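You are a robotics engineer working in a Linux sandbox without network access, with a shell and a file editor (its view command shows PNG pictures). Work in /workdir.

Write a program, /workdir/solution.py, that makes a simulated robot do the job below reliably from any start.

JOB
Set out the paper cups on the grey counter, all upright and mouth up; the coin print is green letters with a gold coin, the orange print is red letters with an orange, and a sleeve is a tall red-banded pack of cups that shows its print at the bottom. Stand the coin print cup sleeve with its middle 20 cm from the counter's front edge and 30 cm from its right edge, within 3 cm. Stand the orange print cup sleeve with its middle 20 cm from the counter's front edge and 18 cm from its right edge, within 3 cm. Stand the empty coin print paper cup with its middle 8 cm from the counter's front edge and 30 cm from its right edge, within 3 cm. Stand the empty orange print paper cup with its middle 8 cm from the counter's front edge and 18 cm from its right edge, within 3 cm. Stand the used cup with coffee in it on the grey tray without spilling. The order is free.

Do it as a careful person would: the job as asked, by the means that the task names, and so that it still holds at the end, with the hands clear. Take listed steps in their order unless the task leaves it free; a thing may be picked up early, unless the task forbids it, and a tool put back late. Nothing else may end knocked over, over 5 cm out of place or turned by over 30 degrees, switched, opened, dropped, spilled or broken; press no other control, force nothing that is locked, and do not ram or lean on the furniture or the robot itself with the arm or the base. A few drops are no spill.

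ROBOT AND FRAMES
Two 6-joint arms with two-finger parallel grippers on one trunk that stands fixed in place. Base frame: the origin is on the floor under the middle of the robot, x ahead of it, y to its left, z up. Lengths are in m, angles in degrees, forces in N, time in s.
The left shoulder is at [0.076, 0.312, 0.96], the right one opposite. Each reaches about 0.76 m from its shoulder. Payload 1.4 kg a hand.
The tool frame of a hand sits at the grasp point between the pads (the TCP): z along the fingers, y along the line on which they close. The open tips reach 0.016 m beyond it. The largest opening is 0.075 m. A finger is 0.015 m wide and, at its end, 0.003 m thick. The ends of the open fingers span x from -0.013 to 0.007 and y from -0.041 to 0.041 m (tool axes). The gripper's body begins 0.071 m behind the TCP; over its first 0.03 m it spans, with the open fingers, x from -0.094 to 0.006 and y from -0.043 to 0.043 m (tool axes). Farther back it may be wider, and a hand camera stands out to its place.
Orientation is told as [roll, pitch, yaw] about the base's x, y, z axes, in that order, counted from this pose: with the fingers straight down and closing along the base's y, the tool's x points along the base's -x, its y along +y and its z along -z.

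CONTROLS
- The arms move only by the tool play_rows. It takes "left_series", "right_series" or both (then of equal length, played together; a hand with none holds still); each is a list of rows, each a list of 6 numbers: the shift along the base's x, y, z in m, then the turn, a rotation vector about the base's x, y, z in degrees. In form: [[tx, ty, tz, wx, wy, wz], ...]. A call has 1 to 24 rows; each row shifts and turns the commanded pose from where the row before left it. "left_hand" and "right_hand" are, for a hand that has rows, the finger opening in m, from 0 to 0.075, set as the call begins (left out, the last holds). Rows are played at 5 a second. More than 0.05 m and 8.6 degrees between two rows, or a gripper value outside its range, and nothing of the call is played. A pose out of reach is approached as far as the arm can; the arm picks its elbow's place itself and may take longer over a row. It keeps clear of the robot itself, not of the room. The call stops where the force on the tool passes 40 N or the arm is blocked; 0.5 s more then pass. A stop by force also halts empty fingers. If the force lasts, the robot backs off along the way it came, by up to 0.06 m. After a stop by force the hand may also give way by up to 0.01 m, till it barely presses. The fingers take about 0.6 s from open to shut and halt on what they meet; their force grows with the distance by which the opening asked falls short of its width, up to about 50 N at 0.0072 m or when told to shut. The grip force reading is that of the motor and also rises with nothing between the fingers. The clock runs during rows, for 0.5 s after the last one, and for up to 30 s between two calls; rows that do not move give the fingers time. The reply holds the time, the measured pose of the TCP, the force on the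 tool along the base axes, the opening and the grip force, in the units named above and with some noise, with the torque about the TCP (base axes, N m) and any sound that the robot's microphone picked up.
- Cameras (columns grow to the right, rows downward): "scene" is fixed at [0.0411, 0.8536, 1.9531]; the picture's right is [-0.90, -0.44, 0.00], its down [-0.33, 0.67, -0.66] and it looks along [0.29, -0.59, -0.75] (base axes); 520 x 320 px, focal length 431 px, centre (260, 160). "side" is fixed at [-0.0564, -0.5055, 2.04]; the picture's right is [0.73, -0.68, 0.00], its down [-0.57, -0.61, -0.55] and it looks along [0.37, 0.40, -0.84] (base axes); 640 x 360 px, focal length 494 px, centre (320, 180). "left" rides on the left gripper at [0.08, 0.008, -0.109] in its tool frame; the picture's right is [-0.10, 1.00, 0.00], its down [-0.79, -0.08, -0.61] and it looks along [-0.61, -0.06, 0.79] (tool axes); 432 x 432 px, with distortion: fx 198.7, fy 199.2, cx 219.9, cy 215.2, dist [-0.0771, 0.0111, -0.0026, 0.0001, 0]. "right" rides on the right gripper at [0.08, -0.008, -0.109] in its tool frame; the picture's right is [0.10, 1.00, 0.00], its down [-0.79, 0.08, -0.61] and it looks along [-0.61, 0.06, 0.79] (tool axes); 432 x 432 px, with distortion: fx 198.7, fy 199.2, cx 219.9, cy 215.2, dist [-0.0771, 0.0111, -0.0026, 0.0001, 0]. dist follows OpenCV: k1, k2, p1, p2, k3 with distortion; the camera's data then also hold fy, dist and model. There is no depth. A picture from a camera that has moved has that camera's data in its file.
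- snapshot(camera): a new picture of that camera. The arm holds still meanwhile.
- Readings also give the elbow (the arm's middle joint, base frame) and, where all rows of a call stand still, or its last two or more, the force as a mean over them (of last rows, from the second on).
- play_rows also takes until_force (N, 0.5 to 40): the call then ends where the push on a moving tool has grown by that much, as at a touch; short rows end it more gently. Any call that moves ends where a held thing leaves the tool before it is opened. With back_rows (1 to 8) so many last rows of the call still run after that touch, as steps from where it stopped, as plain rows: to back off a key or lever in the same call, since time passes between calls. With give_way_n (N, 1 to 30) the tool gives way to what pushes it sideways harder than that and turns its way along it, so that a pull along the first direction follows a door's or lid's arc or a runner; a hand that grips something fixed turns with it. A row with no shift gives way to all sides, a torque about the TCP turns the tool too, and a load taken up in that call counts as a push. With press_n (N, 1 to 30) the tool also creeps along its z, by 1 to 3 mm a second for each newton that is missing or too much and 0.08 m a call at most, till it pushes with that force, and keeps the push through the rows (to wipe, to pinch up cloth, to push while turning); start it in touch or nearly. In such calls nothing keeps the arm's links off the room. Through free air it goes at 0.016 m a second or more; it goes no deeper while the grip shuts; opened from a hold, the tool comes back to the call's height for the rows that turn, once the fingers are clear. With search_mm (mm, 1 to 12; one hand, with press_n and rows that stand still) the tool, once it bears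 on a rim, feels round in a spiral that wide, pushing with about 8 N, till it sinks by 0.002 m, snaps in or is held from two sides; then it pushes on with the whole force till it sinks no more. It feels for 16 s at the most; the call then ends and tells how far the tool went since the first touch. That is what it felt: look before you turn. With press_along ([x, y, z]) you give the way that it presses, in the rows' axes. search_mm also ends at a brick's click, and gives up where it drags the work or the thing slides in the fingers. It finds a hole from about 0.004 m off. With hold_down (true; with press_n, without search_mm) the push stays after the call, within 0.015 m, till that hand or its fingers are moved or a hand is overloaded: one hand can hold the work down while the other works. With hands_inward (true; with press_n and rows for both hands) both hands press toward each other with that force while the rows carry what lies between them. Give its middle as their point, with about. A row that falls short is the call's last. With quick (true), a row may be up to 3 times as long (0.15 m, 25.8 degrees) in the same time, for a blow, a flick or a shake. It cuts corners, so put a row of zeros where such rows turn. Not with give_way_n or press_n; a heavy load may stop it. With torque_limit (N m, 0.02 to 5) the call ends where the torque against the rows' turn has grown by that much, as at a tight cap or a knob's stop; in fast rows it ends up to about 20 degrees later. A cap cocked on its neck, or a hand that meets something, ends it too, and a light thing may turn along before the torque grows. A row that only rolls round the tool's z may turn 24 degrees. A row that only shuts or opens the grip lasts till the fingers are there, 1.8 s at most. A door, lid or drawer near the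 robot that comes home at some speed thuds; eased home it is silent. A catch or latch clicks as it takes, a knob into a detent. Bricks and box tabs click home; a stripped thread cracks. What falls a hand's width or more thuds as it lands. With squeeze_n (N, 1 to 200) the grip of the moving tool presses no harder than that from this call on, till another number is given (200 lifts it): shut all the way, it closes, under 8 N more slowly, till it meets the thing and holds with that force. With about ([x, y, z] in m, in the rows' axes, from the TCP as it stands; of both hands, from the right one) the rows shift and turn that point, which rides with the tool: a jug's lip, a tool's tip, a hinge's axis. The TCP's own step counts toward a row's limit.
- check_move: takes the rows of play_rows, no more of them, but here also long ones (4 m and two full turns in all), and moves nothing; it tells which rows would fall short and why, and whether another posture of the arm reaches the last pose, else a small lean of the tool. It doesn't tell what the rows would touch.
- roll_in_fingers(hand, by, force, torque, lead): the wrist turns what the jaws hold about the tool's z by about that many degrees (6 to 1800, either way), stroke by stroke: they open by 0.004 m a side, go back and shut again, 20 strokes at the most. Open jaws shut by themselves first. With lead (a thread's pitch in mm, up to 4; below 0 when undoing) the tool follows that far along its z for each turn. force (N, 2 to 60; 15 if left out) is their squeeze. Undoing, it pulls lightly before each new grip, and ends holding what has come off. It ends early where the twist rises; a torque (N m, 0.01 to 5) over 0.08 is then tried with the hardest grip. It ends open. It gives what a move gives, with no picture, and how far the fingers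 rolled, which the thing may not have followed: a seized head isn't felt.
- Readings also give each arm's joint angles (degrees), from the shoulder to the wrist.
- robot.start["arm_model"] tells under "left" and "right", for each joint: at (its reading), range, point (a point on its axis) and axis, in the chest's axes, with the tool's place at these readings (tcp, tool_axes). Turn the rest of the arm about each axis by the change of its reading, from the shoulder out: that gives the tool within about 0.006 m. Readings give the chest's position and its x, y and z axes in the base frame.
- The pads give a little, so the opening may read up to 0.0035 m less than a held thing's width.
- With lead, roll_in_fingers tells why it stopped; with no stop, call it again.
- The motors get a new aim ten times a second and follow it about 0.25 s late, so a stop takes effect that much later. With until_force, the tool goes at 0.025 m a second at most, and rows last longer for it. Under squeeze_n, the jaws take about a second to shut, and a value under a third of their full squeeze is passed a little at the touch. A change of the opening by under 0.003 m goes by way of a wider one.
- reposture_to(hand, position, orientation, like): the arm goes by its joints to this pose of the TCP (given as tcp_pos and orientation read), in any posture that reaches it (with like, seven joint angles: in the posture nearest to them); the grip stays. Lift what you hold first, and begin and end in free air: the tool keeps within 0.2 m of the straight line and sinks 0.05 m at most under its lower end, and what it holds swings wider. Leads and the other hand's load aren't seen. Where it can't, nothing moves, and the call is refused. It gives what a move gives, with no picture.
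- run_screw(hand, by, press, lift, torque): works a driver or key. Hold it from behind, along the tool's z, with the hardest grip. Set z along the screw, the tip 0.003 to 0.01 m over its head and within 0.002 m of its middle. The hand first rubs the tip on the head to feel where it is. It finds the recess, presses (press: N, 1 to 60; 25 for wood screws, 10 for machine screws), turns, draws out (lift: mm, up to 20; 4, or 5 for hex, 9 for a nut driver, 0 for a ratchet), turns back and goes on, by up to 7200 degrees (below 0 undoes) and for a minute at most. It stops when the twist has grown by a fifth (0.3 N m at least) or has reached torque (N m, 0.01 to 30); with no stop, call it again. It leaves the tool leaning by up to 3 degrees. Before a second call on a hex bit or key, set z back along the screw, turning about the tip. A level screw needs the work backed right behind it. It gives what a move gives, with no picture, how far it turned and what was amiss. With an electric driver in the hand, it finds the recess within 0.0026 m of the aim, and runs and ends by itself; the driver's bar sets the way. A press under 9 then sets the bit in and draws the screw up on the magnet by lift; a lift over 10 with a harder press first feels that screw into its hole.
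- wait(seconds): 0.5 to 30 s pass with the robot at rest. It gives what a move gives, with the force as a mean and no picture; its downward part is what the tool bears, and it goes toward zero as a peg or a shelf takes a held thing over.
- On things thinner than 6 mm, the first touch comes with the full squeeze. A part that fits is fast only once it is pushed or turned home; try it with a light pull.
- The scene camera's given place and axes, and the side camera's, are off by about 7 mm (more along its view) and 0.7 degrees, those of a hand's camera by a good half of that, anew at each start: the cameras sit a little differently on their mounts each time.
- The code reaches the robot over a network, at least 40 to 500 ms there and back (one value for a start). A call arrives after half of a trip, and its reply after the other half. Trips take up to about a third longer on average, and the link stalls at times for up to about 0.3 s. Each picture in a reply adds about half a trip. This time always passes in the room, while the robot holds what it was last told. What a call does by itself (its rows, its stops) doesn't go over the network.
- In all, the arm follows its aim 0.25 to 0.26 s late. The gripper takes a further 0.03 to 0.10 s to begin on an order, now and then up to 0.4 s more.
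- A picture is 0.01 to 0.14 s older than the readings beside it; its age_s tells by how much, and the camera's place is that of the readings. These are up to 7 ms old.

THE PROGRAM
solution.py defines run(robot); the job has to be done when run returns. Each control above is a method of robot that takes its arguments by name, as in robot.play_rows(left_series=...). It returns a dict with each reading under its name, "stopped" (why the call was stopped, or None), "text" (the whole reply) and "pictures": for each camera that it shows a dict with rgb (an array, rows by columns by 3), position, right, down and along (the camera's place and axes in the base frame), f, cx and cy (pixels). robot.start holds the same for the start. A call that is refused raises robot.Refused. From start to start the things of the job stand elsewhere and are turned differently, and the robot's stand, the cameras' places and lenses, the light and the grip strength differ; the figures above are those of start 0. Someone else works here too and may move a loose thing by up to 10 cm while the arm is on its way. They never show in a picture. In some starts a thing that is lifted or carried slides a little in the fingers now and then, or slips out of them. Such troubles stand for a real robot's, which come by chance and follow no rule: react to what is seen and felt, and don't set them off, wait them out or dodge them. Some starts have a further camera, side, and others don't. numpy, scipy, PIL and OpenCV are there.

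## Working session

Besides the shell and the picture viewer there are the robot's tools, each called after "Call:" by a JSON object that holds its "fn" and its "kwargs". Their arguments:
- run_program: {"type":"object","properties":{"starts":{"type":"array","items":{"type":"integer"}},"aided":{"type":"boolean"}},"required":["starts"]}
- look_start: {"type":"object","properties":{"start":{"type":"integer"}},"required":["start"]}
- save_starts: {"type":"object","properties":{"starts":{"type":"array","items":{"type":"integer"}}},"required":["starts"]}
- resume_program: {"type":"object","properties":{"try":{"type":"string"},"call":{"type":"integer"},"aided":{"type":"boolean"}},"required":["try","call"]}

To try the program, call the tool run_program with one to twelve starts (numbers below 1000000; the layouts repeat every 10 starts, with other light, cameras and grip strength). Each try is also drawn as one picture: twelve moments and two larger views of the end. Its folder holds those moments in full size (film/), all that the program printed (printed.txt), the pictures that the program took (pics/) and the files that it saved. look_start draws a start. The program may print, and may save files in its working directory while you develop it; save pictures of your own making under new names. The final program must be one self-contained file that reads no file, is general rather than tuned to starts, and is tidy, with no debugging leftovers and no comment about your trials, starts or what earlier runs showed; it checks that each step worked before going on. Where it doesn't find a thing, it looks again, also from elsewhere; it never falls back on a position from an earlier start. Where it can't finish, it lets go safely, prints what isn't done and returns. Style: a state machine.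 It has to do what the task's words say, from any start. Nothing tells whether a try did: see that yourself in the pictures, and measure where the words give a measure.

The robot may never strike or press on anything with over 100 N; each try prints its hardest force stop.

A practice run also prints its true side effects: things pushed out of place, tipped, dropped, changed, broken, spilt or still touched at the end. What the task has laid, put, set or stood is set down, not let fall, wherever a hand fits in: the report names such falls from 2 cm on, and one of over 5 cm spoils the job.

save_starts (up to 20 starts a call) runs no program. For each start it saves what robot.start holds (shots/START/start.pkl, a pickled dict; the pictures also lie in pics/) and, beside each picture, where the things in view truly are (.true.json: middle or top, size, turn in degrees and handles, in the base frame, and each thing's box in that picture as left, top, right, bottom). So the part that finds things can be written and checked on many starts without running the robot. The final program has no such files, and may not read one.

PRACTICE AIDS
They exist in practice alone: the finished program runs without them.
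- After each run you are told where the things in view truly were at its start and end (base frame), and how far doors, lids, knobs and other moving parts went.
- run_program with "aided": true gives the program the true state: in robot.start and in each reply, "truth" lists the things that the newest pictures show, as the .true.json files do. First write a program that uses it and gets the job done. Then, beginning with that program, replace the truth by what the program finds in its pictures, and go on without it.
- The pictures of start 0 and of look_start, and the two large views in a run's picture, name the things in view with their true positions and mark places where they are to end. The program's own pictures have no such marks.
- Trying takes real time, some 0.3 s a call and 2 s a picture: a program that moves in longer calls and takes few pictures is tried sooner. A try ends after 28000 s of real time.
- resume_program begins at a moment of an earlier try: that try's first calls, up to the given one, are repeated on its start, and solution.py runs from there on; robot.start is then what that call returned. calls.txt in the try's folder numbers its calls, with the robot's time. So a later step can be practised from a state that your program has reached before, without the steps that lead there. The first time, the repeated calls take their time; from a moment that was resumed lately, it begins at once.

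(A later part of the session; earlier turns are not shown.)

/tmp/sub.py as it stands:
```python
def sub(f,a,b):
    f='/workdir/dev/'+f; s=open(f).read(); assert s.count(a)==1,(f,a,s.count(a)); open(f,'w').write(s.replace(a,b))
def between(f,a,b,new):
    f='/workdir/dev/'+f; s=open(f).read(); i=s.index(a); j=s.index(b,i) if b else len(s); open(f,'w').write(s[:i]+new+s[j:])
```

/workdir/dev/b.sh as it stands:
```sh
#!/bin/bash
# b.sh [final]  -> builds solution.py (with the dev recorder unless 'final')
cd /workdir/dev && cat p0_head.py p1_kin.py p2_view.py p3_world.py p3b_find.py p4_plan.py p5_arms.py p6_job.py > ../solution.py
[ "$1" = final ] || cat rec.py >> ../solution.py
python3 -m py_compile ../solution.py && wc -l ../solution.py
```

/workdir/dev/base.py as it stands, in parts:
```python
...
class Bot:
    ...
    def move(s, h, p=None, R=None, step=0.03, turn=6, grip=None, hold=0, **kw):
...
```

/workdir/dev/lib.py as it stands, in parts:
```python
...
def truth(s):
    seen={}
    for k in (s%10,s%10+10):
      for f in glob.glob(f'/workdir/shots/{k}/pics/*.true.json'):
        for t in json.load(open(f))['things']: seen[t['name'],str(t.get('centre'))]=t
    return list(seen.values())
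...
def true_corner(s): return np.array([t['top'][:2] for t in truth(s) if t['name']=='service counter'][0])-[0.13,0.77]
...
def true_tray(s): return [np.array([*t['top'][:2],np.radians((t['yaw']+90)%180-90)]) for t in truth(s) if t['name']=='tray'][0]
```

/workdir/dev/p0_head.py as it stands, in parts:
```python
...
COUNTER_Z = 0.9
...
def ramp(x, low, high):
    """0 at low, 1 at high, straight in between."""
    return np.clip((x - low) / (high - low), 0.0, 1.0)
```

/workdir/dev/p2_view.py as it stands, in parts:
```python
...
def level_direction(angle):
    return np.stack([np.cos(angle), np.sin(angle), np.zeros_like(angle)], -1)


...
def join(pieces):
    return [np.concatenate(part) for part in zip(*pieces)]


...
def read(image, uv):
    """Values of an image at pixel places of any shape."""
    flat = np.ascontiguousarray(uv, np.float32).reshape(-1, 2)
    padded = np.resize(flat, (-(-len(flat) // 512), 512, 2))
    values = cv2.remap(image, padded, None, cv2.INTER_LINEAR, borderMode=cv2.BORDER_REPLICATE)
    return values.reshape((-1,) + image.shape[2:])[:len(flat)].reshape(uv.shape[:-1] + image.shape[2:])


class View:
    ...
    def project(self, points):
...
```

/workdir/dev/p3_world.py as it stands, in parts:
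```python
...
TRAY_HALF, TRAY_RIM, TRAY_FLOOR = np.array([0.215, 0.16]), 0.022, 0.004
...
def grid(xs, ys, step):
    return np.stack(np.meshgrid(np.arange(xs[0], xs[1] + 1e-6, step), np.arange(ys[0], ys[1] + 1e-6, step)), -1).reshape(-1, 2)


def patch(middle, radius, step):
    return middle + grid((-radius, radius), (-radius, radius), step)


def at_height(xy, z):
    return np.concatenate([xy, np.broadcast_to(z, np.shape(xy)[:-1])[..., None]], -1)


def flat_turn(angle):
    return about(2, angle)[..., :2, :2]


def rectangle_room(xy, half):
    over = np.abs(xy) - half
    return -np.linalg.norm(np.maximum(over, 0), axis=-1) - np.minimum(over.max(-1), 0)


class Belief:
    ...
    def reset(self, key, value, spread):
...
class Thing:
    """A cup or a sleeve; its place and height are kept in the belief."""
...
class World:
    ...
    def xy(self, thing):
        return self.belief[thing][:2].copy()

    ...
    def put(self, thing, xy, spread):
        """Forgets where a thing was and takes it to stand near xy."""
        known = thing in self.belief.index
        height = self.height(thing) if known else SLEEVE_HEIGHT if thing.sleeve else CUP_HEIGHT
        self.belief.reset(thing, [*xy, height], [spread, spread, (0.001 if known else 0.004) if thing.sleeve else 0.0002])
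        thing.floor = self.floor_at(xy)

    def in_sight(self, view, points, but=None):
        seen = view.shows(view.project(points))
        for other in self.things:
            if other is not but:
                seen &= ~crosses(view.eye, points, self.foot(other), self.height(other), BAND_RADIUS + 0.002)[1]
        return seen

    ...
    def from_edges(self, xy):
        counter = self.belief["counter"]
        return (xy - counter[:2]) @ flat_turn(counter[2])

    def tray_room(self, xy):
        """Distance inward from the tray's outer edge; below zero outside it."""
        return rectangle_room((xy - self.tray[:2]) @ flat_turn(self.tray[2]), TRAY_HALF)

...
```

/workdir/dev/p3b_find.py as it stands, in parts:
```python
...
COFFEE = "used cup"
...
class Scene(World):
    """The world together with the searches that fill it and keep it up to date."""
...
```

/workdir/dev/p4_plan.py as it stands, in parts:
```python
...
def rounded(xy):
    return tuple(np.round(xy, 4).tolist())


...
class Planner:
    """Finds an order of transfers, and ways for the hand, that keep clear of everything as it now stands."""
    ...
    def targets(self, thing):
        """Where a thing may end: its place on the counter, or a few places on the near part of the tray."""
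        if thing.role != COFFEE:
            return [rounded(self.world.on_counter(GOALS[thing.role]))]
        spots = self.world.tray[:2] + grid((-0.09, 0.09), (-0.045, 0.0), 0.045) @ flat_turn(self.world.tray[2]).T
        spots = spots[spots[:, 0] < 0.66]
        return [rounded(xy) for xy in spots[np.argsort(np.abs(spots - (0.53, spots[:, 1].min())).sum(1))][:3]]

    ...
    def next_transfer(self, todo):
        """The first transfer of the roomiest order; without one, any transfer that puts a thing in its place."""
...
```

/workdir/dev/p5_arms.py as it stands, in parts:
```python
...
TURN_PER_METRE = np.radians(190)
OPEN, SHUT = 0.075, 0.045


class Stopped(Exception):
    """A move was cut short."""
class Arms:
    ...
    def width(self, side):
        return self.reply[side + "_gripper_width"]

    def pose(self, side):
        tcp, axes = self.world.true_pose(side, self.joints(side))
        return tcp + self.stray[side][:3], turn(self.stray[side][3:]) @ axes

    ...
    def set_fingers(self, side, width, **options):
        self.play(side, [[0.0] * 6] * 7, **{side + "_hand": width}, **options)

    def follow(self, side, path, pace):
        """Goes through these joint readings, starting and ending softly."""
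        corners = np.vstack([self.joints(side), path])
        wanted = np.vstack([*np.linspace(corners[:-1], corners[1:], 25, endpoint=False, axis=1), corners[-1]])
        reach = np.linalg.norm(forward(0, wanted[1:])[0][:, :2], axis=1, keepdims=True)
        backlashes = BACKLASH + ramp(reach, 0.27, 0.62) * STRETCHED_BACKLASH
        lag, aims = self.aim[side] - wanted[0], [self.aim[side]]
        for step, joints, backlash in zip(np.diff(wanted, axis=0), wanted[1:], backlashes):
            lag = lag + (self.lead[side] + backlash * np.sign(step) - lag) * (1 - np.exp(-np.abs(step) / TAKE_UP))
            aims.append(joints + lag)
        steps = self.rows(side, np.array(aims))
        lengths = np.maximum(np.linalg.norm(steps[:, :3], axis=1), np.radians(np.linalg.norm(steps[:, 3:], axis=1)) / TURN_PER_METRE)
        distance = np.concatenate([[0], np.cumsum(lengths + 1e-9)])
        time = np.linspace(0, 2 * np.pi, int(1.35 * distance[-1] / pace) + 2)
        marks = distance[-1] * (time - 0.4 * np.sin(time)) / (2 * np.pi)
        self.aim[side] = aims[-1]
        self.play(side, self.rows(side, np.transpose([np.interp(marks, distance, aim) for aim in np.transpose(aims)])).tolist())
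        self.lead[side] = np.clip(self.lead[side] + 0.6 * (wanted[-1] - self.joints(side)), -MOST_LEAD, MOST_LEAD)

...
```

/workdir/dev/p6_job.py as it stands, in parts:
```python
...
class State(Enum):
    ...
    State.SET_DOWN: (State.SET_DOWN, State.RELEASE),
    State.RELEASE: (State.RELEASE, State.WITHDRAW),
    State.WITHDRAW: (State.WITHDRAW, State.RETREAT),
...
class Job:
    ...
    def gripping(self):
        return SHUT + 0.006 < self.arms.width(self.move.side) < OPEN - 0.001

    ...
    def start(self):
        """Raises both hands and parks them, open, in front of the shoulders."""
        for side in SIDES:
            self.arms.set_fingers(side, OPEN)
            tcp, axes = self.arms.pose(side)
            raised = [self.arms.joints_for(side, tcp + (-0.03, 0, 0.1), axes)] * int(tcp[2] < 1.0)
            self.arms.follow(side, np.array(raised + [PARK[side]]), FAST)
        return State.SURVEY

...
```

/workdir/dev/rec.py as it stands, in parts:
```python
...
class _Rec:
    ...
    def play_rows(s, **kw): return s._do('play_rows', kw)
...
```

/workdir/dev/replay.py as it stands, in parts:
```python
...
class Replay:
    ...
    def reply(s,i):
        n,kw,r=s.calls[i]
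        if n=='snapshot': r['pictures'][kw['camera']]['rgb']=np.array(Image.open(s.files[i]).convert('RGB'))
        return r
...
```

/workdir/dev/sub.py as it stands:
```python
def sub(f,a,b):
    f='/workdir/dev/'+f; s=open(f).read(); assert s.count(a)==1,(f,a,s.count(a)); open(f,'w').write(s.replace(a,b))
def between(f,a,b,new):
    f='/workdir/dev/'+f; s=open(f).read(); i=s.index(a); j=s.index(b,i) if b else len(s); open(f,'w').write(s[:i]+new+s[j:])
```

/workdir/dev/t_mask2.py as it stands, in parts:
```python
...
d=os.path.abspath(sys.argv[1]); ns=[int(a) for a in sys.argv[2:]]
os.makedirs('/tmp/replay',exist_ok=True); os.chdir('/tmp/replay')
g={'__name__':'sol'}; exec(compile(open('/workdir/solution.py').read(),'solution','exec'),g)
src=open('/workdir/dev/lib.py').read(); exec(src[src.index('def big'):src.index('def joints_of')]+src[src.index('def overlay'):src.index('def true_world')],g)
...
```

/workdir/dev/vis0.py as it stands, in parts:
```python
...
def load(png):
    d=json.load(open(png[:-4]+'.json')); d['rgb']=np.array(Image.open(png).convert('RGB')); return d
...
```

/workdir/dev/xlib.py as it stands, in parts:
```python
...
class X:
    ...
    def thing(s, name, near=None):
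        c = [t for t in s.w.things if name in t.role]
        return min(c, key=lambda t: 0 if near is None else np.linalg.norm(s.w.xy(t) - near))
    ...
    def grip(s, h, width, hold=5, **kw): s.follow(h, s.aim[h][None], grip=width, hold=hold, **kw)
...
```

View /tmp/m.png

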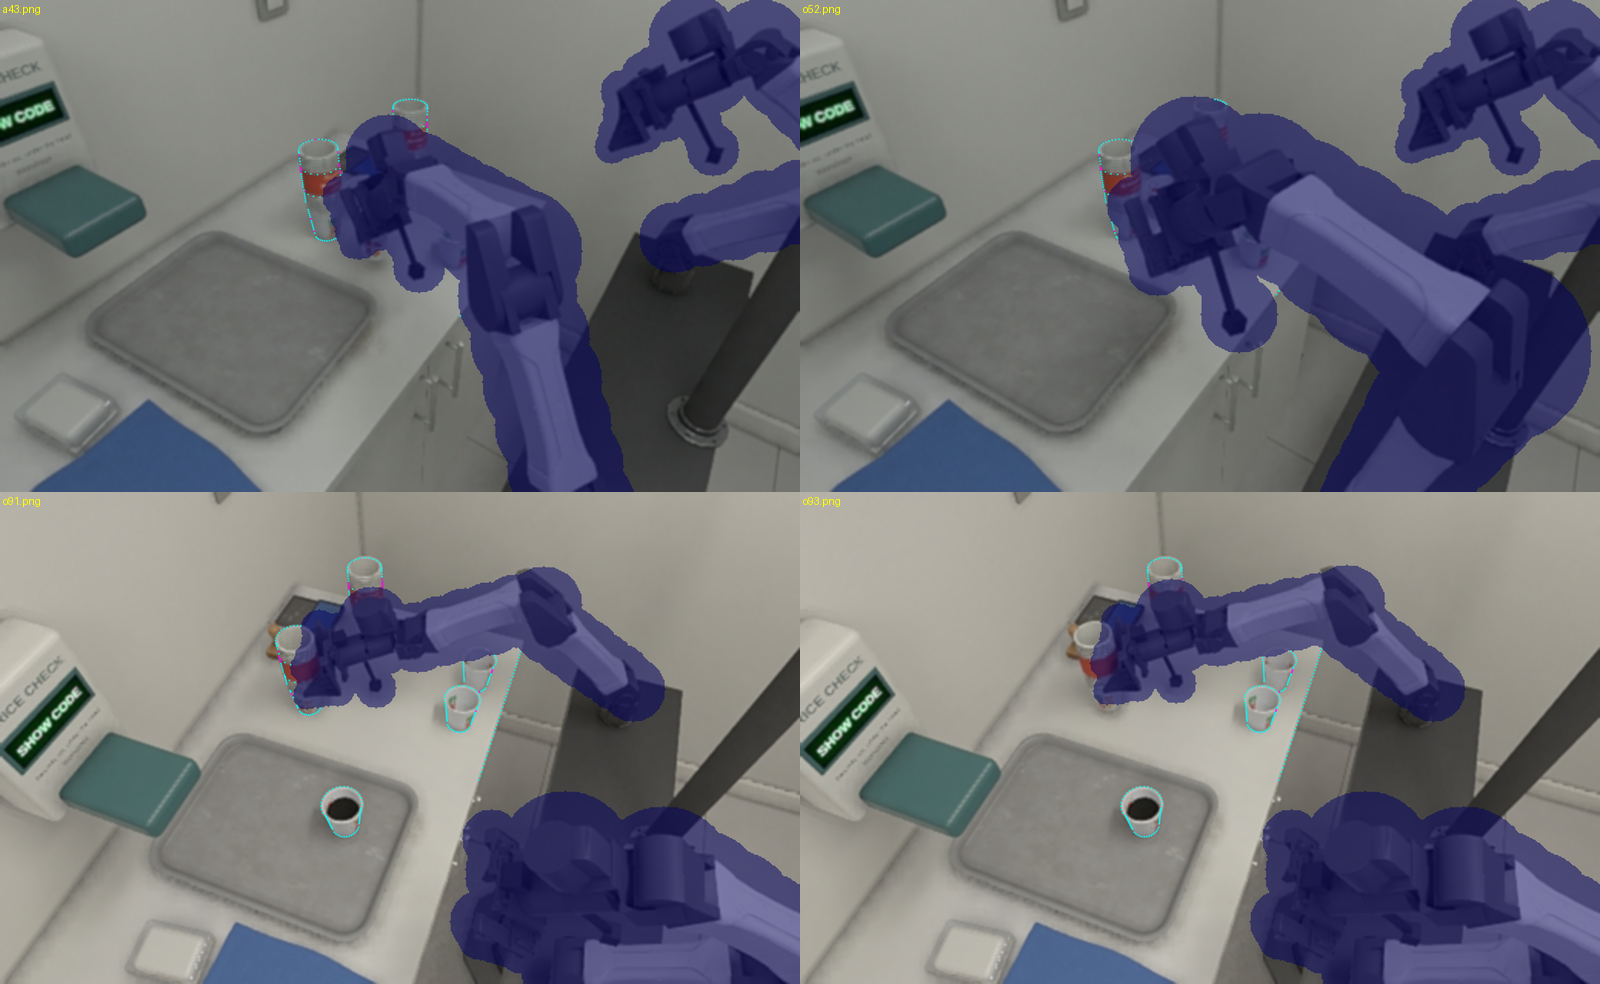

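```bash
cd /workdir/dev; python3 - <<'E'
from sub import *
sub('p5_arms.py','''    def follow(self, side, path, pace):''','''    def open_fingers(self, side):
        """Opens a hand. It ignores an order close to its present opening, so a very wide hold is nipped tighter first."""
        for nip in NIPS:
            if nip:
                self.set_fingers(side, self.width(side) - nip, squeeze_n=MOST_SQUEEZE)
            self.set_fingers(side, OPEN)
            if self.width(side) > OPEN - 0.002 and self.reply[side + "_grasp_force"] < 3:
                return
        raise Stopped("the fingers did not open")

    def follow(self, side, path, pace):''')
sub('p5_arms.py','OPEN, SHUT = 0.075, 0.045\n','OPEN, SHUT = 0.075, 0.045\nNIPS, MOST_SQUEEZE = (0.0, 0.0025, 0.0028, 0.0031), 25\n')
sub('p6_job.py','''        self.arms.set_fingers(side, OPEN)
        if self.arms.width(side) < OPEN - 0.002:
            raise Stopped("the fingers did not open")
''','''        self.arms.open_fingers(side)
''')
sub('p6_job.py','''            self.arms.set_fingers(side, OPEN)
            tcp''','''            self.arms.open_fingers(side)
            tcp''')
sub('p6_job.py','State.RELEASE: (State.RELEASE, State.WITHDRAW)','State.RELEASE: (State.RELEASE, State.END)')
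E
cat t_plan.py; python3 - <<'E'
exec(open('/workdir/dev/lib.py').read())
for s in range(10):
    try:
        T=truth(s); c=true_corner(s)
        print(s,'corner',c,'tray',true_tray(s)-[*c,0],' '.join('%s(%.2f,%.2f)'%(t['name'][0]+('S' if 'sleeve' in t['name'] else 'c'),*(np.array(t['centre'][:2])-c)) for t in sorted(T,key=lambda t:t['name']) if 'sleeve' in t['name'] or 'paper cup' in t['name']))
        print('     ',' '.join('%s(%.2f,%.2f,%.2f)'%(t['name'],*(np.array(t['centre'])-[*c,0])) for t in T if 'centre' in t and not('sleeve' in t['name'] or 'paper cup' in t['name'] or 'door' in t['name']or 'tray' in t['name'])))
    except Exception as e: print(s,e)
E
```

```text
exec(open('/workdir/dev/lib.py').read())
def plan_world(s):
    w=true_world(s); w.tray=true_tray(s); w.belief.reset('counter',[*true_corner(s),0],[1e-3]*3)
    oc=sorted([t for t in w.things if t.role=='orange print paper cup'],key=lambda t:w.xy(t)[1])
    for t in w.things: t.role={'coin print paper cup':'coin cup','coin print cup sleeve':'coin sleeve','orange print cup sleeve':'orange sleeve','orange print paper cup':'orange cup'}[t.role]
    oc[1].role=COFFEE
    w.things.sort(key=lambda t:not t.sleeve)
    return w
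if __name__=='__main__':
  for s in (0,1,2,3,5,6,7,8,9):
    w=plan_world(s); todo=list(w.things); print('layout',s)
    for k in range(8):
        if not todo: break
        t0=time.time(); P=Planner(w); 
        orig=P.transfer; M=[]
        P.transfer=lambda th,ta,m:(M.append(m),orig(th,ta,m))[1]
        T=P.next_transfer(todo)
        if T is None: print('  FAIL',[t.role for t in todo]); break
        end=T.path[-1,:2]; done=rounded(end) in P.targets(T.thing)
        print('  %-13s %-5s dip %d m %.3f head %4.0f->%4.0f n %2d cost %5.1f %s %.1fs'%(T.thing.role,T.side,T.grip.dip,M[0],*np.degrees(T.path[[0,-1],2]),len(T.path),T.cost,'' if done else 'PARK %s'%w.from_edges(end),time.time()-t0))
        w.put(T.thing,end,0.001)
        if T.thing in todo: todo.remove(T.thing)
        if not done: todo.append(T.thing)
0 corner [ 0.35 -0.33] tray [ 0.194   0.656  -0.0524] cS(0.31,0.33) cc(0.04,0.38) oS(0.25,0.08) oc(0.18,0.37) oc(0.28,0.20)
      microfibre cloth(0.16,1.00,0.90) ink pad(0.41,0.08,0.91)
1 corner [ 0.35 -0.38] tray [ 0.339   0.635  -0.0698] cS(0.28,0.39) cc(0.05,0.42) oS(0.23,0.11) oc(0.16,0.41) oc(0.23,0.27)
      microfibre cloth(0.16,1.00,0.90) ink pad(0.38,0.11,0.91)
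2 corner [ 0.35 -0.43] tray [ 0.281   0.641  -0.1047] cS(0.35,0.36) cc(0.12,0.41) oS(0.30,0.11) oc(0.22,0.39) oc(0.32,0.22)
      microfibre cloth(0.16,1.00,0.90)
3 corner [ 0.35 -0.38] tray [0.327  0.65   0.0698] cS(0.35,0.37) cc(0.10,0.39) oS(0.30,0.13) oc(0.21,0.39) oc(0.32,0.28)
      microfibre cloth(0.16,1.00,0.90)
4 list index out of range
5 corner [ 0.3  -0.43] tray [0.356 0.64  0.   ] cS(0.41,0.37) cc(0.19,0.41) oS(0.35,0.13) oc(0.30,0.41) oc(0.37,0.23)
      microfibre cloth(0.16,1.00,0.90)
6 corner [ 0.3  -0.13] tray [0.303  0.659  0.0349] cS(0.41,0.36) cc(0.18,0.39) oS(0.38,0.07) oc(0.29,0.41) oc(0.40,0.22)
      
7 corner [ 0.3  -0.43] tray [0.31  0.651 0.   ] cS(0.40,0.37) cc(0.15,0.41) oS(0.36,0.13) oc(0.30,0.41) oc(0.39,0.26)
      microfibre cloth(0.16,1.00,0.90)
8 corner [ 0.35 -0.38] tray [0.173  0.637  0.0524] cS(0.33,0.35) cc(0.10,0.37) oS(0.26,0.08) oc(0.20,0.37) oc(0.29,0.22)
      microfibre cloth(0.16,1.00,0.90) ink pad(0.41,0.08,0.91)
9 corner [ 0.35 -0.38] tray [0.218  0.644  0.0873] cS(0.35,0.37) cc(0.09,0.39) oS(0.29,0.12) oc(0.24,0.40) oc(0.31,0.27)
      microfibre cloth(0.16,1.00,0.90)
```

```bash
cd /workdir; cat > dev/t_rand.py <<'E'
# t_rand.py seed0 seed1 nudge : planner on random layouts
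exec(open('/workdir/dev/t_plan.py').read().split("if __name__")[0])
def rand_world(seed,nudge):
    r=np.random.default_rng(seed); w=Scene(start(0))
    c=np.array([r.choice([0.30,0.35]),r.choice([-0.13,-0.18,-0.23,-0.28,-0.33,-0.38,-0.43])])
    w.belief.reset('counter',[*c,0],[1e-3]*3); w.tray=np.array([r.uniform(0.52,0.69),c[1]+r.uniform(0.63,0.66),r.uniform(-0.11,0.11)])
    dx=r.uniform(-0.04,0.03)
    nominal={'coin sleeve':(0.685,0.365),'orange sleeve':(0.635,0.105),'coin cup':(0.445,0.395),COFFEE:(0.555,0.395),'orange cup':(0.66,0.24)}
    while True:
        P={k:np.array([x+dx,c[1]+y])+r.uniform(-1,1,2)*(0.02,0.035) for k,(x,y) in nominal.items()}
        if nudge:
            k=r.choice(list(P)); P[k]=P[k]+r.uniform(0.04,0.1)*level_direction(np.float64(r.uniform(0,6.283)))[:2]
        Q=np.array(list(P.values())); D=np.linalg.norm(Q[:,None]-Q,axis=-1)+np.eye(5)
        if D.min()>0.09 and w.tray_room(Q).max()<-0.04 and w.from_edges(Q).min()>0.035: break
    for k,p in P.items():
        th=Thing('sleeve' in k,k); w.things.append(th); w.put(th,p,0.001)
    return w,(k if 0 else None)
def simulate(w,verbose=False):
    todo=list(w.things); ms=[]; t0=time.time(); worst=0
    for k in range(12):
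        if not todo: break
        t1=time.time(); P=Planner(w); orig=P.transfer; M=[]
        P.transfer=lambda th,ta,m:(M.append(m),orig(th,ta,m))[1]
        T=P.next_transfer(todo); worst=max(worst,time.time()-t1)
        if T is None: break
        end=T.path[-1,:2]; done=rounded(end) in P.targets(T.thing); ms.append('%s%s%d:%d%s'%(T.thing.role[0]+T.thing.role.split()[1][0],T.side[0].upper(),T.grip.dip,1000*M[0],'' if done else '*'))
        w.put(T.thing,end,0.001)
        if T.thing in todo: todo.remove(T.thing)
        if not done: todo.append(T.thing)
    return todo,ms,worst
if __name__=='__main__':
    a,b,n=map(int,sys.argv[1:4])
    for seed in range(a,b):
        w,_=rand_world(seed,n); lay=' '.join('%s(%.2f,%.2f)'%(t.role[0]+t.role.split()[1][0],*w.xy(t)) for t in w.things); c=w.belief['counter'][:2].copy()
        todo,ms,worst=simulate(w)
        print(seed,'FAIL %s'%[t.role for t in todo] if todo else 'ok',c,lay,' '.join(ms),'%.0fs'%worst,flush=True)
E
(OMP_NUM_THREADS=1 python3 dev/t_rand.py 0 50 0 > /tmp/rand0.txt 2>&1 &) ; (OMP_NUM_THREADS=1 python3 dev/t_rand.py 100 150 1 > /tmp/rand1.txt 2>&1 &)
cat > solution.py <<'E'
def run(robot):
    def g(w, **k):
        r = robot.play_rows(right_series=[[0.]*6]*7, right_hand=w, **k)
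        print(w, k, '->', r['right_gripper_width'], r['right_grasp_force'], r.get('heard', ''), r['stopped'] or '')
        return r['right_gripper_width']
    w = robot.start['right_gripper_width']
    for rep in range(3):
        for nip in (0.0, 0.0025, 0.0028, 0.0031):
            if nip: g(round(w - nip, 5), squeeze_n=25)
            w = g(0.075)
            if w > 0.074: break
        print('regrip'); w = g(0.045, squeeze_n=20)
    g(0.075)
E
```

```text
(no output)
```

Call:
{"fn": "resume_program", "kwargs": {"try": "runs/015_start39", "call": 223}}

```text
start 39: the program ran to its end; ended at 343 s after 11 calls; force stops 0; side effects: none; picture: runs/018_start39/film.png
truly, at the start (base frame, m): orange print paper cup middle [0.586, 0.02, 0.939], turned -140.0 degrees; tray top [0.568, 0.264, 0.904], turned -175.0 degrees; orange print paper cup middle [0.66, -0.11, 0.939], turned 108.0 degrees; service counter top [0.48, 0.39, 0.9], turned -90.0 degrees; coin print paper cup middle [0.435, 0.01, 0.939], turned 142.0 degrees; coin print cup sleeve middle [0.703, -0.01, 1.002], turned -90.0 degrees; orange print cup sleeve middle [0.635, -0.26, 1.005], turned 171.0 degrees; microfibre cloth middle [0.51, 0.619, 0.903], its own corners [[0.345, 0.789, 0.903], [0.343, 0.465, 0.904], [0.666, 0.457, 0.903], [0.668, 0.779, 0.905]], 100% lying open; sorting tray middle [0.568, 0.264, 0.911], turned -175.0 degrees; right stock cupboard door middle [0.394, -0.134, 0.51], turned to 0.0 degrees (shut 0.0, open 108.0)
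truly, at the end (base frame, m): orange print paper cup middle [0.533, 0.21, 0.943], turned -178.0 degrees; tray top [0.568, 0.264, 0.904], turned -175.0 degrees; orange print paper cup middle [0.431, -0.198, 0.939], turned 130.0 degrees; service counter top [0.48, 0.39, 0.9], turned -90.0 degrees; coin print paper cup middle [0.431, -0.081, 0.939], turned 143.0 degrees; coin print cup sleeve middle [0.554, -0.078, 1.002], turned -48.0 degrees; orange print cup sleeve middle [0.549, -0.199, 1.005], turned -174.0 degrees; ink pad middle [0.803, -0.27, 0.908], turned -90.0 degrees; rubber stamp middle [0.823, -0.14, 0.939], turned -90.0 degrees; sorting tray middle [0.568, 0.264, 0.911], turned -175.0 degrees
truly, parts that move: right stock cupboard door turns from 0 (shut) to 108 (open) degrees: 0 at the start, 0 to 0 on the way, 0 at the end
0.075 {} -> 0.073 15.7  
0.0705 {'squeeze_n': 25} -> 0.0724 17.3  
0.075 {} -> 0.0724 16.7  
0.0696 {'squeeze_n': 25} -> 0.0717 17.3  
0.075 {} -> 0.0749 0.0  
regrip
0.045 {'squeeze_n': 20} -> 0.0715 16.6  
0.075 {} -> 0.0749 0.1  
regrip
0.045 {'squeeze_n': 20} -> 0.0713 15.8  
0.075 {} -> 0.0745 0.0  
regrip
0.045 {'squeeze_n': 20} -> 0.0718 16.3  
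0.075 {} -> 0.0746 0.1
```

```bash
cd /workdir/dev; python3 - <<'E'
from sub import *
between('p5_arms.py','    def open_fingers(','    def follow(','''    def open_fingers(self, side):
        """Opens a hand. It does not stir for an order close to its opening, so a very wide hold is nipped tighter first."""
        for _ in range(5):
            self.set_fingers(side, OPEN)
            if self.is_open(side):
                return
            if self.width(side) > OPEN - 0.0035:
                self.set_fingers(side, self.width(side) - NIP, squeeze_n=NIP_SQUEEZE)
        raise Stopped("the fingers did not open")

''')
sub('p5_arms.py','NIPS, MOST_SQUEEZE = (0.0, 0.0025, 0.0028, 0.0031), 25\n','NIP, NIP_SQUEEZE = 0.0028, 25\n')
sub('p5_arms.py','''    def pose(self, side):''','''    def is_open(self, side):
        return self.width(side) > OPEN - 0.002 and self.reply[side + "_grasp_force"] < 3

    def pose(self, side):''')
sub('p6_job.py','return SHUT + 0.006 < self.arms.width(self.move.side) < OPEN - 0.001','return self.arms.width(self.move.side) > SHUT + 0.006 and not self.arms.is_open(self.move.side)')
E
cd ..; dev/b.sh
cat > dev/t_tray.py <<'E'
# t_tray.py RUN : replay, at each look print tray search result
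import sys,os,runpy,subprocess,numpy as np,cv2,time
sys.path.insert(0,'/workdir/dev'); from replay import Replay,End
d=os.path.abspath(sys.argv[1])
os.makedirs('/tmp/replay',exist_ok=True); os.chdir('/tmp/replay')
g={'__name__':'sol'}; exec(compile(open('/workdir/solution.py').read(),'solution','exec'),g); globals().update({k:v for k,v in g.items() if k[0]!='_'})
def scores(self,views):
        step, xs, ys = 0.01, (0.2, 0.95), (-0.3, 0.95)
        places = grid(xs, ys, step)
        spots, dull, sight = np.array([at_height(places, COUNTER_Z + z) for z in (0, TRAY_RIM)]), 0.0, 0.0
        for view in views:
            uv, seen = view.project(spots), self.in_sight(view, spots).all(0)
            dull = dull + seen * (read(view.grey, uv) * (2 * ramp(read(view.light, uv), 0.9, 0.72) - 1)).min(0)
            sight = sight + seen
        dull = dull / (sight + 0.3)
        dull *= self.from_edges(places).min(1) > 0.01
        shape = np.unique(places[:, 1]).size, -1
        stencil, best = patch(np.zeros(2), 0.3, step), (-np.inf, None)
        here=-9; near=np.linalg.norm(places-self.tray[:2],axis=1)<0.016; far=np.linalg.norm(places-self.tray[:2],axis=1)>0.04; away=-9
        for yaw in np.radians(np.arange(-20, 20.1, 2)):
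            room = rectangle_room(stencil @ flat_turn(yaw), TRAY_HALF)
            weight = np.where(room > 0, 1 + 2 * (room < 0.04), -3.0 * (room > -0.04)).reshape(61, 61)
            score = cv2.filter2D(dull.reshape(shape), -1, weight / np.abs(weight).sum(), borderType=cv2.BORDER_CONSTANT).ravel()
            best = max(best, (score.max(), (*places[np.argmax(score)], yaw))); here=max(here,score[near].max()); away=max(away,score[far].max())
        return best[0],here,away,np.array(best[1])-self.tray
J=g['Job']; f=J.look; out=[]
def look(self,*c):
    r=f(self,*c); t=time.time(); b,h,a,e=scores(self.world,r[0]); b2,h2,a2,e2=scores(self.world,r[0][-1:])
    out.append((g['_R'].n,len(c)==2 or c[0]=='left',self.load is not None,b,h,a,np.linalg.norm(e[:2]),b2,h2,a2,np.linalg.norm(e2[:2]),time.time()-t)); return r
J.look=look
try: g['run'](Replay(d))
except End: pass
o=np.array(out,float); np.set_printoptions(precision=3,suppress=True,linewidth=200)
print(d[-12:],len(o),'both: min best %.2f max(best-here) %.3f min(here-away) %.3f max err %.3f | scene: min best %.2f max(best-here) %.3f min(here-away) %.3f max err %.3f t %.2f'%(o[:,3].min(),(o[:,3]-o[:,4]).max(),(o[:,4]-o[:,5]).min(),o[:,6].max(),o[:,7].min(),(o[:,7]-o[:,8]).max(),(o[:,8]-o[:,9]).min(),o[:,10].max(),o[:,11].mean()))
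if len(sys.argv)>2: print(o)
E
for s in 25 27 28 30 33 35 37 39; do python3 dev/t_tray.py runs/015_start$s 2>&1 | tail -2; done
```

```text
1654 ../solution.py
All five things stand in their places.
/015_start25 56 both: min best 0.37 max(best-here) 0.000 min(here-away) 0.034 max err 0.010 | scene: min best 0.34 max(best-here) 0.000 min(here-away) 0.027 max err 0.010 t 0.09
diverged at call 174
/015_start27 41 both: min best 0.43 max(best-here) 0.000 min(here-away) 0.076 max err 0.014 | scene: min best 0.43 max(best-here) 0.000 min(here-away) 0.086 max err 0.014 t 0.09
diverged at call 28
/015_start28 3 both: min best 0.49 max(best-here) 0.000 min(here-away) 0.049 max err 0.010 | scene: min best 0.39 max(best-here) 0.000 min(here-away) 0.059 max err 0.010 t 0.11
All five things stand in their places.
/015_start30 55 both: min best 0.15 max(best-here) 0.023 min(here-away) -0.022 max err 0.143 | scene: min best 0.15 max(best-here) 0.023 min(here-away) -0.022 max err 0.071 t 0.09
diverged at call 115
/015_start33 25 both: min best 0.50 max(best-here) 0.000 min(here-away) 0.098 max err 0.010 | scene: min best 0.49 max(best-here) 0.000 min(here-away) 0.097 max err 0.010 t 0.08
All five things stand in their places.
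/015_start35 56 both: min best 0.26 max(best-here) 0.004 min(here-away) 0.016 max err 0.020 | scene: min best 0.33 max(best-here) 0.000 min(here-away) 0.022 max err 0.010 t 0.09
All five things stand in their places.
/015_start37 56 both: min best 0.26 max(best-here) 0.001 min(here-away) 0.051 max err 0.022 | scene: min best 0.17 max(best-here) 0.006 min(here-away) 0.012 max err 0.020 t 0.08
diverged at call 232
/015_start39 53 both: min best 0.19 max(best-here) 0.001 min(here-away) 0.026 max err 0.022 | scene: min best 0.11 max(best-here) 0.009 min(here-away) -0.009 max err 0.041 t 0.09
```

```bash
cd /workdir; cat > dev/moved.py <<'E'
# moved.py RUN.. : true moves of things while no hand is shut (aided runs)
import sys,pickle,numpy as np
for d in sys.argv[1:]:
    try: st,calls=pickle.load(open(d+'/rec.pkl','rb'))
    except Exception: continue
    known=[]; held=False; since=99; ev=[]
    for i,(n,kw,r) in enumerate([('s',{},st)]+calls):
        for s in ('left','right'):
            if kw.get(s+'_hand')==0.045: held=s
            if kw.get(s+'_hand')==0.075 and held: held=False; since=0
        if n=='play_rows' and 'right_tcp_pos' in r: last=r
        if n=='play_rows': continue
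        since+=1
        for t in r.get('truth',[]):
            if 'centre' not in t or 'door' in t['name']: continue
            c=np.array(t['centre']); same=[k for k in known if k[0]==t['name']]
            k=min(same,key=lambda k:np.linalg.norm(k[1]-c)) if same else None
            if k is None or (t['name']=='orange print paper cup' and len(same)<2 and np.linalg.norm(k[1]-c)>0.06): known.append([t['name'],c]); continue
            dist=np.linalg.norm(k[1]-c)
            near=i>3 and min(np.linalg.norm(np.array(last[s+'_tcp_pos'][:2])-c[:2]) for s in ('left','right'))<(0.04 if held else 0.09 if since<4 else 0)
            if dist>0.006 and not near: ev.append('call %d %s %s->%s'%(i,t['name'],k[1].round(3),c.round(3)))
            k[1]=c
    print(d,len(calls),*ev,sep='\n    ' if ev else ' ')
E
python3 dev/moved.py runs/01[235]_*; cat /tmp/rand0.txt | cut -c1-220; cat /tmp/rand1.txt | cut -c1-220
```

```text
runs/013_start22
    186
    call 85 orange print paper cup [ 0.572 -0.039  0.983]->[0.538 0.167 0.943]
runs/013_start23
    184
    call 84 orange print paper cup [0.561 0.012 0.972]->[0.593 0.216 0.943]
    call 150 orange print cup sleeve [ 0.652 -0.249  1.007]->[ 0.645 -0.25   1.005]
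runs/013_start24
    284
    call 185 orange print paper cup [0.58  0.002 0.971]->[0.504 0.183 0.943]
runs/013_start25
    228
    call 110 orange print paper cup [ 0.598 -0.022  0.974]->[0.561 0.172 0.943]
runs/013_start26
    190
    call 188 orange print paper cup [0.59  0.278 0.972]->[0.516 0.467 0.943]
runs/013_start27
    198
    call 162 orange print paper cup [ 0.595 -0.011  0.979]->[0.505 0.175 0.943]
runs/013_start28
    379
    call 87 orange print paper cup [ 0.552 -0.012  0.972]->[0.525 0.211 0.943]
runs/013_start29
    196
    call 95 orange print paper cup [0.587 0.02  0.976]->[0.527 0.208 0.943]
runs/015_start25
    233
    call 100 orange print paper cup [0.548 0.054 0.974]->[0.564 0.174 0.943]
runs/015_start27
    276
    call 100 orange print paper cup [0.543 0.04  0.972]->[0.514 0.177 0.943]
runs/015_start28
    257
    call 97 orange print paper cup [0.534 0.136 0.977]->[0.53  0.206 0.943]
runs/015_start30
    230
    call 146 orange print paper cup [0.538 0.17  0.978]->[0.547 0.272 0.943]
runs/015_start33
    290
    call 163 orange print paper cup [0.562 0.088 0.973]->[0.585 0.22  0.943]
runs/015_start35
    234
    call 100 orange print paper cup [0.547 0.054 0.976]->[0.566 0.175 0.943]
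runs/015_start37
    235
    call 100 orange print paper cup [0.545 0.041 0.975]->[0.515 0.176 0.943]
runs/015_start39
    312
    call 102 orange print paper cup [0.578 0.091 0.97 ]->[0.533 0.21  0.943]
    call 247 orange print cup sleeve [ 0.24  -0.311  1.158]->[ 0.291 -0.125  1.157]
    call 249 orange print cup sleeve [ 0.291 -0.125  1.157]->[ 0.404 -0.18   1.201]
    call 251 orange print cup sleeve [ 0.404 -0.18   1.201]->[ 0.243 -0.314  1.159]
    call 258 orange print cup sleeve [ 0.243 -0.314  1.159]->[ 0.358 -0.088  1.194]
    call 260 orange print cup sleeve [ 0.358 -0.088  1.194]->[ 0.375 -0.279  1.193]
    call 262 orange print cup sleeve [ 0.375 -0.279  1.193]->[ 0.246 -0.313  1.162]
    call 272 orange print cup sleeve [ 0.246 -0.313  1.162]->[ 0.294 -0.126  1.156]
    call 274 orange print cup sleeve [ 0.294 -0.126  1.156]->[ 0.404 -0.177  1.203]
    call 276 orange print cup sleeve [ 0.404 -0.177  1.203]->[ 0.242 -0.315  1.155]
    call 283 orange print cup sleeve [ 0.242 -0.315  1.155]->[ 0.356 -0.086  1.194]
    call 285 orange print cup sleeve [ 0.356 -0.086  1.194]->[ 0.377 -0.278  1.191]
    call 287 orange print cup sleeve [ 0.377 -0.278  1.191]->[ 0.244 -0.312  1.16 ]
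    call 297 orange print cup sleeve [ 0.244 -0.312  1.16 ]->[ 0.292 -0.124  1.158]
    call 299 orange print cup sleeve [ 0.292 -0.124  1.158]->[ 0.405 -0.183  1.201]
    call 301 orange print cup sleeve [ 0.405 -0.183  1.201]->[ 0.244 -0.313  1.16 ]
    call 308 orange print cup sleeve [ 0.244 -0.313  1.159]->[ 0.36  -0.089  1.194]
    call 310 orange print cup sleeve [ 0.36  -0.089  1.194]->[ 0.376 -0.279  1.191]
    call 312 orange print cup sleeve [ 0.376 -0.279  1.191]->[ 0.246 -0.314  1.164]
0 ok [ 0.35 -0.33] cs(0.69,0.06) os(0.65,-0.24) cc(0.46,0.03) uc(0.56,0.08) oc(0.68,-0.08) ccL45:18 ucL45:18 ocR32:18 csR13:18 osR20:23 4s
1 ok [ 0.3  -0.28] cs(0.66,0.11) os(0.61,-0.17) cc(0.41,0.13) uc(0.54,0.10) oc(0.65,-0.05) ocL21:23 ccL45:23 ucL60:23 csR13:23 osR20:30 3s
2 ok [ 0.35 -0.18] cs(0.70,0.16) os(0.62,-0.09) cc(0.45,0.22) uc(0.54,0.21) oc(0.67,0.05) ccL45:11 ucL45:11 ocL21:11 csL13:11 osR20:30 4s
3 ok [ 0.35 -0.13] cs(0.65,0.23) os(0.59,-0.01) cc(0.40,0.26) uc(0.52,0.26) oc(0.63,0.13) ucL45:14 ocL21:23 csL13:23 osR20:30 ccL45:30 3s
4 ok [ 0.35 -0.43] cs(0.68,-0.04) os(0.62,-0.30) cc(0.45,-0.01) uc(0.56,-0.04) oc(0.67,-0.16) ccR45:11 ucL45:11 ocR32:11 csL13:11 osR20:14 4s
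5 ok [ 0.35 -0.38] cs(0.66,-0.02) os(0.60,-0.26) cc(0.39,0.02) uc(0.51,0.04) oc(0.61,-0.13) ocR45:18 csR20:18 osR13:18 ccL45:23 ucL45:23 3s
6 ok [ 0.3  -0.28] cs(0.72,0.10) os(0.66,-0.16) cc(0.46,0.08) uc(0.60,0.08) oc(0.71,-0.02) ccL45:8 ucL45:8 ocR21:8 csL20:14* csR13:23 osR20:30 14s
7 ok [ 0.35 -0.33] cs(0.68,0.00) os(0.63,-0.20) cc(0.42,0.05) uc(0.53,0.05) oc(0.64,-0.09) ocR21:18 ccL45:18 ucL45:18 csR13:18 osR20:23 3s
8 ok [ 0.35 -0.23] cs(0.70,0.13) os(0.65,-0.15) cc(0.47,0.15) uc(0.57,0.14) oc(0.67,0.03) ccL45:14 ucL45:14 ocR21:14 osR20:14 ccL45:14* csL20:30 ccL45:30 9s
100 ok [ 0.35 -0.38] cs(0.72,-0.04) os(0.65,-0.26) cc(0.45,0.04) uc(0.57,0.02) oc(0.63,-0.16) ccR45:18 ucL45:18 ocR21:18 csR13:18 osR13:18 4s
101 ok [ 0.3  -0.43] cs(0.68,-0.04) os(0.61,-0.29) cc(0.41,-0.01) uc(0.50,0.01) oc(0.62,-0.16) osR20:14 ocR32:14 csR20:14 ccR45:14 ucL60:14 4s
102 ok [ 0.3  -0.18] cs(0.70,0.20) os(0.66,-0.10) cc(0.46,0.18) uc(0.57,0.22) oc(0.58,0.04) ccL45:11 ucL45:11 csL13:11 ocR21:30 osR20:30 5s
103 ok [ 0.35 -0.23] cs(0.69,0.11) os(0.66,-0.10) cc(0.47,0.16) uc(0.56,0.15) oc(0.67,0.01) ccL45:14 ucL45:14 csL20:14* ocL21:23 csR13:23 osR20:30 8s
104 ok [ 0.35 -0.38] cs(0.68,0.00) os(0.62,-0.26) cc(0.44,-0.02) uc(0.54,0.03) oc(0.65,-0.10) osR20:14 ccR45:14 ucL45:14 osR20:14* ocR32:18 csR13:18 osR13:18 4s
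105 ok [ 0.3  -0.33] cs(0.66,0.06) os(0.56,-0.21) cc(0.42,0.07) uc(0.55,0.04) oc(0.64,-0.10) ocR21:18 osR20:18 ccL45:18 ucL45:18 csL13:18 2s
106 ok [ 0.35 -0.43] cs(0.71,-0.03) os(0.65,-0.34) cc(0.49,-0.01) uc(0.60,-0.13) oc(0.70,-0.21) ccR45:14 ucR32:14 ocR32:14 csR13:14 osR20:14 4s
107 ok [ 0.3  -0.33] cs(0.68,0.06) os(0.63,-0.20) cc(0.43,0.05) uc(0.55,0.04) oc(0.63,-0.11) ucL45:14 ocL21:14 csR13:23 osR20:23 ccL45:30 3s
108 ok [ 0.3  -0.38] cs(0.64,-0.02) os(0.57,-0.28) cc(0.44,0.03) uc(0.53,-0.01) oc(0.64,-0.16) osR20:14 ccR45:14 ucL45:14 osR20:14* csR20:18 ocR45:18 osR13:18 4s
109 ok [ 0.35 -0.28] cs(0.70,0.11) os(0.64,-0.18) cc(0.44,0.12) uc(0.54,0.15) oc(0.65,-0.07) ocL21:18 csL13:18 osR20:23 ccL45:23 ucL45:23 3s
110 ok [ 0.35 -0.43] cs(0.68,-0.10) os(0.62,-0.35) cc(0.42,-0.03) uc(0.52,-0.07) oc(0.63,-0.26) ucR21:11 ocR32:14 csR13:14 osR20:14 ccL45:30 3s
111 ok [ 0.3  -0.18] cs(0.68,0.21) os(0.67,-0.09) cc(0.45,0.20) uc(0.53,0.15) oc(0.67,0.05) ccL45:14 ucL45:14 ocR21:14 csL20:14* csR13:30 osR20:30 15s
112 ok [ 0.3  -0.13] cs(0.65,0.26) os(0.59,-0.04) cc(0.42,0.23) uc(0.53,0.30) oc(0.66,0.10) osL20:14 ucL45:14 ocL21:14 ccL45:14 csL13:14 4s
113 ok [ 0.3  -0.13] cs(0.67,0.21) os(0.71,-0.05) cc(0.43,0.23) uc(0.55,0.28) oc(0.64,0.08) ccL45:14 ucL45:14 ocL45:14 csL20:14* csR13:30 osR20:30 11s
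114 ok [ 0.3  -0.38] cs(0.74,-0.01) os(0.62,-0.27) cc(0.44,0.01) uc(0.57,0.01) oc(0.66,-0.15) ccR45:11 ucL45:11 ocR45:11 csR13:11 osR13:18 5s
115 ok [ 0.35 -0.33] cs(0.63,0.04) os(0.59,-0.24) cc(0.40,0.04) uc(0.50,0.06) oc(0.65,-0.16) ucL45:14 ocR21:14 csR13:18 osR20:23 ccL45:30 3s
116 ok [ 0.3  -0.18] cs(0.68,0.17) os(0.63,-0.09) cc(0.38,0.13) uc(0.54,0.25) oc(0.67,0.03) osR20:18 ccL45:18 ucL60:18 csL13:18 ocR21:18 3s
117 ok [ 0.3  -0.43] cs(0.72,-0.01) os(0.64,-0.34) cc(0.43,-0.02) uc(0.54,-0.04) oc(0.66,-0.16) ccR45:11 ucL45:11 csR20:11 ocR32:11 osR13:11 5s
118 ok [ 0.3  -0.43] cs(0.66,-0.05) os(0.65,-0.33) cc(0.46,-0.06) uc(0.56,-0.02) oc(0.60,-0.23) ccL45:11 ucL45:11 csR20:11 ocR32:11 osR13:11 5s
119 ok [ 0.3  -0.43] cs(0.68,-0.06) os(0.63,-0.32) cc(0.50,-0.02) uc(0.58,-0.06) oc(0.68,-0.18) ccR45:11 ucL32:11 ocR32:11 csR20:11 osR13:11 6s
120 ok [ 0.3  -0.38] cs(0.69,-0.01) os(0.63,-0.24) cc(0.45,-0.02) uc(0.55,0.00) oc(0.71,-0.10) osR20:14 ccL45:14 ucL45:14 osR20:14* csR13:14 ocR21:18 osR13:18 6s
121 ok [ 0.3  -0.33] cs(0.71,0.05) os(0.62,-0.21) cc(0.43,0.10) uc(0.56,0.05) oc(0.72,-0.06) osR20:14 ccR45:14 ucL45:14 osR20:14* csR13:18 ocR21:23 osR20:23 5s
122 ok [ 0.35 -0.38] cs(0.69,-0.02) os(0.64,-0.25) cc(0.45,0.04) uc(0.52,-0.04) oc(0.69,-0.12) ccR45:14 ucL45:14 ocR21:18 csR13:18 osR13:18 3s
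123 ok [ 0.3  -0.33] cs(0.67,0.04) os(0.60,-0.25) cc(0.42,0.07) uc(0.45,-0.04) oc(0.63,-0.07) ucL45:18 ccR45:18 ocR45:18 csR13:18 osR20:23 4s
124 ok [ 0.35 -0.38] cs(0.71,-0.04) os(0.64,-0.28) cc(0.42,-0.07) uc(0.55,0.05) oc(0.66,-0.12) ccL45:18 ucL45:18 ocR32:18 csR13:18 osR13:18 4s
125 ok [ 0.3  -0.38] cs(0.62,0.02) os(0.62,-0.31) cc(0.40,0.05) uc(0.50,0.03) oc(0.64,-0.13) ccR45:18 ucL45:18 csR20:18 ocR45:18 osR13:18 4s
126 ok [ 0.3  -0.13] cs(0.63,0.21) os(0.62,-0.02) cc(0.40,0.28) uc(0.51,0.24) oc(0.63,0.09) ucL45:18 ocL21:18 csL13:23 osR20:30 ccL45:30 4s
127 ok [ 0.35 -0.13] cs(0.66,0.26) os(0.53,-0.04) cc(0.44,0.24) uc(0.56,0.28) oc(0.65,0.09) ucL45:11 ocL32:11 csL13:11 osR20:30 ccL45:30 4s
128 ok [ 0.35 -0.33] cs(0.64,0.01) os(0.61,-0.21) cc(0.42,0.08) uc(0.52,0.07) oc(0.68,-0.10) csR20:14 osR20:14 ccR45:14 ucL45:14 osR20:14* ocR32:23 osR20:23 4s
129 ok [ 0.35 -0.23] cs(0.71,0.16) os(0.59,-0.03) cc(0.45,0.14) uc(0.59,0.13) oc(0.68,0.04) osR20:14 ucL45:14 osR20:14* csL20:14 ccL45:14 ocR21:14 osR20:30 10s
130 ok [ 0.35 -0.28] cs(0.69,0.11) os(0.72,-0.16) cc(0.46,0.13) uc(0.58,0.12) oc(0.67,-0.07) osR20:11 ucL32:11 ocL21:11 csL13:18 ccR45:30 3s
131 ok [ 0.3  -0.33] cs(0.73,0.00) os(0.61,-0.25) cc(0.41,0.05) uc(0.53,0.08) oc(0.62,-0.07) ccL45:18 ucL45:18 ocR45:18 csR13:18 osR20:23 4s
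132 ok [ 0.35 -0.13] cs(0.72,0.26) os(0.65,-0.03) cc(0.46,0.24) uc(0.57,0.26) oc(0.66,0.06) csL13:14 ccL45:14 csR20:14* ucL45:18 ocL32:18 csR13:18 osR20:30 8s
133 ok [ 0.35 -0.43] cs(0.70,-0.03) os(0.62,-0.31) cc(0.45,-0.04) uc(0.55,-0.02) oc(0.69,-0.16) ocR32:14 csR13:14 osR20:14 ccL45:14 ucL45:14 3s
134 ok [ 0.35 -0.43] cs(0.68,-0.05) os(0.62,-0.35) cc(0.42,-0.03) uc(0.53,-0.07) oc(0.58,-0.15) ocR45:11 ucR21:11 csR13:14 osR20:14 ccR45:30 3s
135 ok [ 0.3  -0.28] cs(0.65,0.11) os(0.61,-0.15) cc(0.42,0.12) uc(0.44,0.02) oc(0.65,-0.06) osR20:14 ucL45:14 csL20:14 ccL45:14 ocR21:14 3s
136 ok [ 0.35 -0.13] cs(0.71,0.21) os(0.67,0.01) cc(0.45,0.28) uc(0.57,0.18) oc(0.69,0.10) osR20:14 ucL60:14 csL20:14 csL20:14* ocL21:23 csL13:23 ccL45:30 9s
137 ok [ 0.3  -0.43] cs(0.68,-0.06) os(0.64,-0.36) cc(0.44,-0.02) uc(0.55,-0.06) oc(0.62,-0.18) ccR45:11 ucL45:11 csR20:11 ocR45:11 osR13:11 5s
138 ok [ 0.35 -0.33] cs(0.71,0.05) os(0.64,-0.25) cc(0.47,0.06) uc(0.59,-0.01) oc(0.67,-0.09) ccR45:18 ucL45:18 ocR32:18 csR13:18 osR20:23 3s
139 ok [ 0.3  -0.23] cs(0.72,0.12) os(0.66,-0.11) cc(0.49,0.13) uc(0.60,0.14) oc(0.68,0.03) ccL45:14 ucL45:14 ocR21:14 csL20:14* csR13:23 osR20:30 11s
140 ok [ 0.35 -0.33] cs(0.69,0.03) os(0.65,-0.21) cc(0.47,0.04) uc(0.57,0.03) oc(0.66,-0.09) ccL45:18 ucL45:18 ocR32:18 csR13:18 osR20:23 3s
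```

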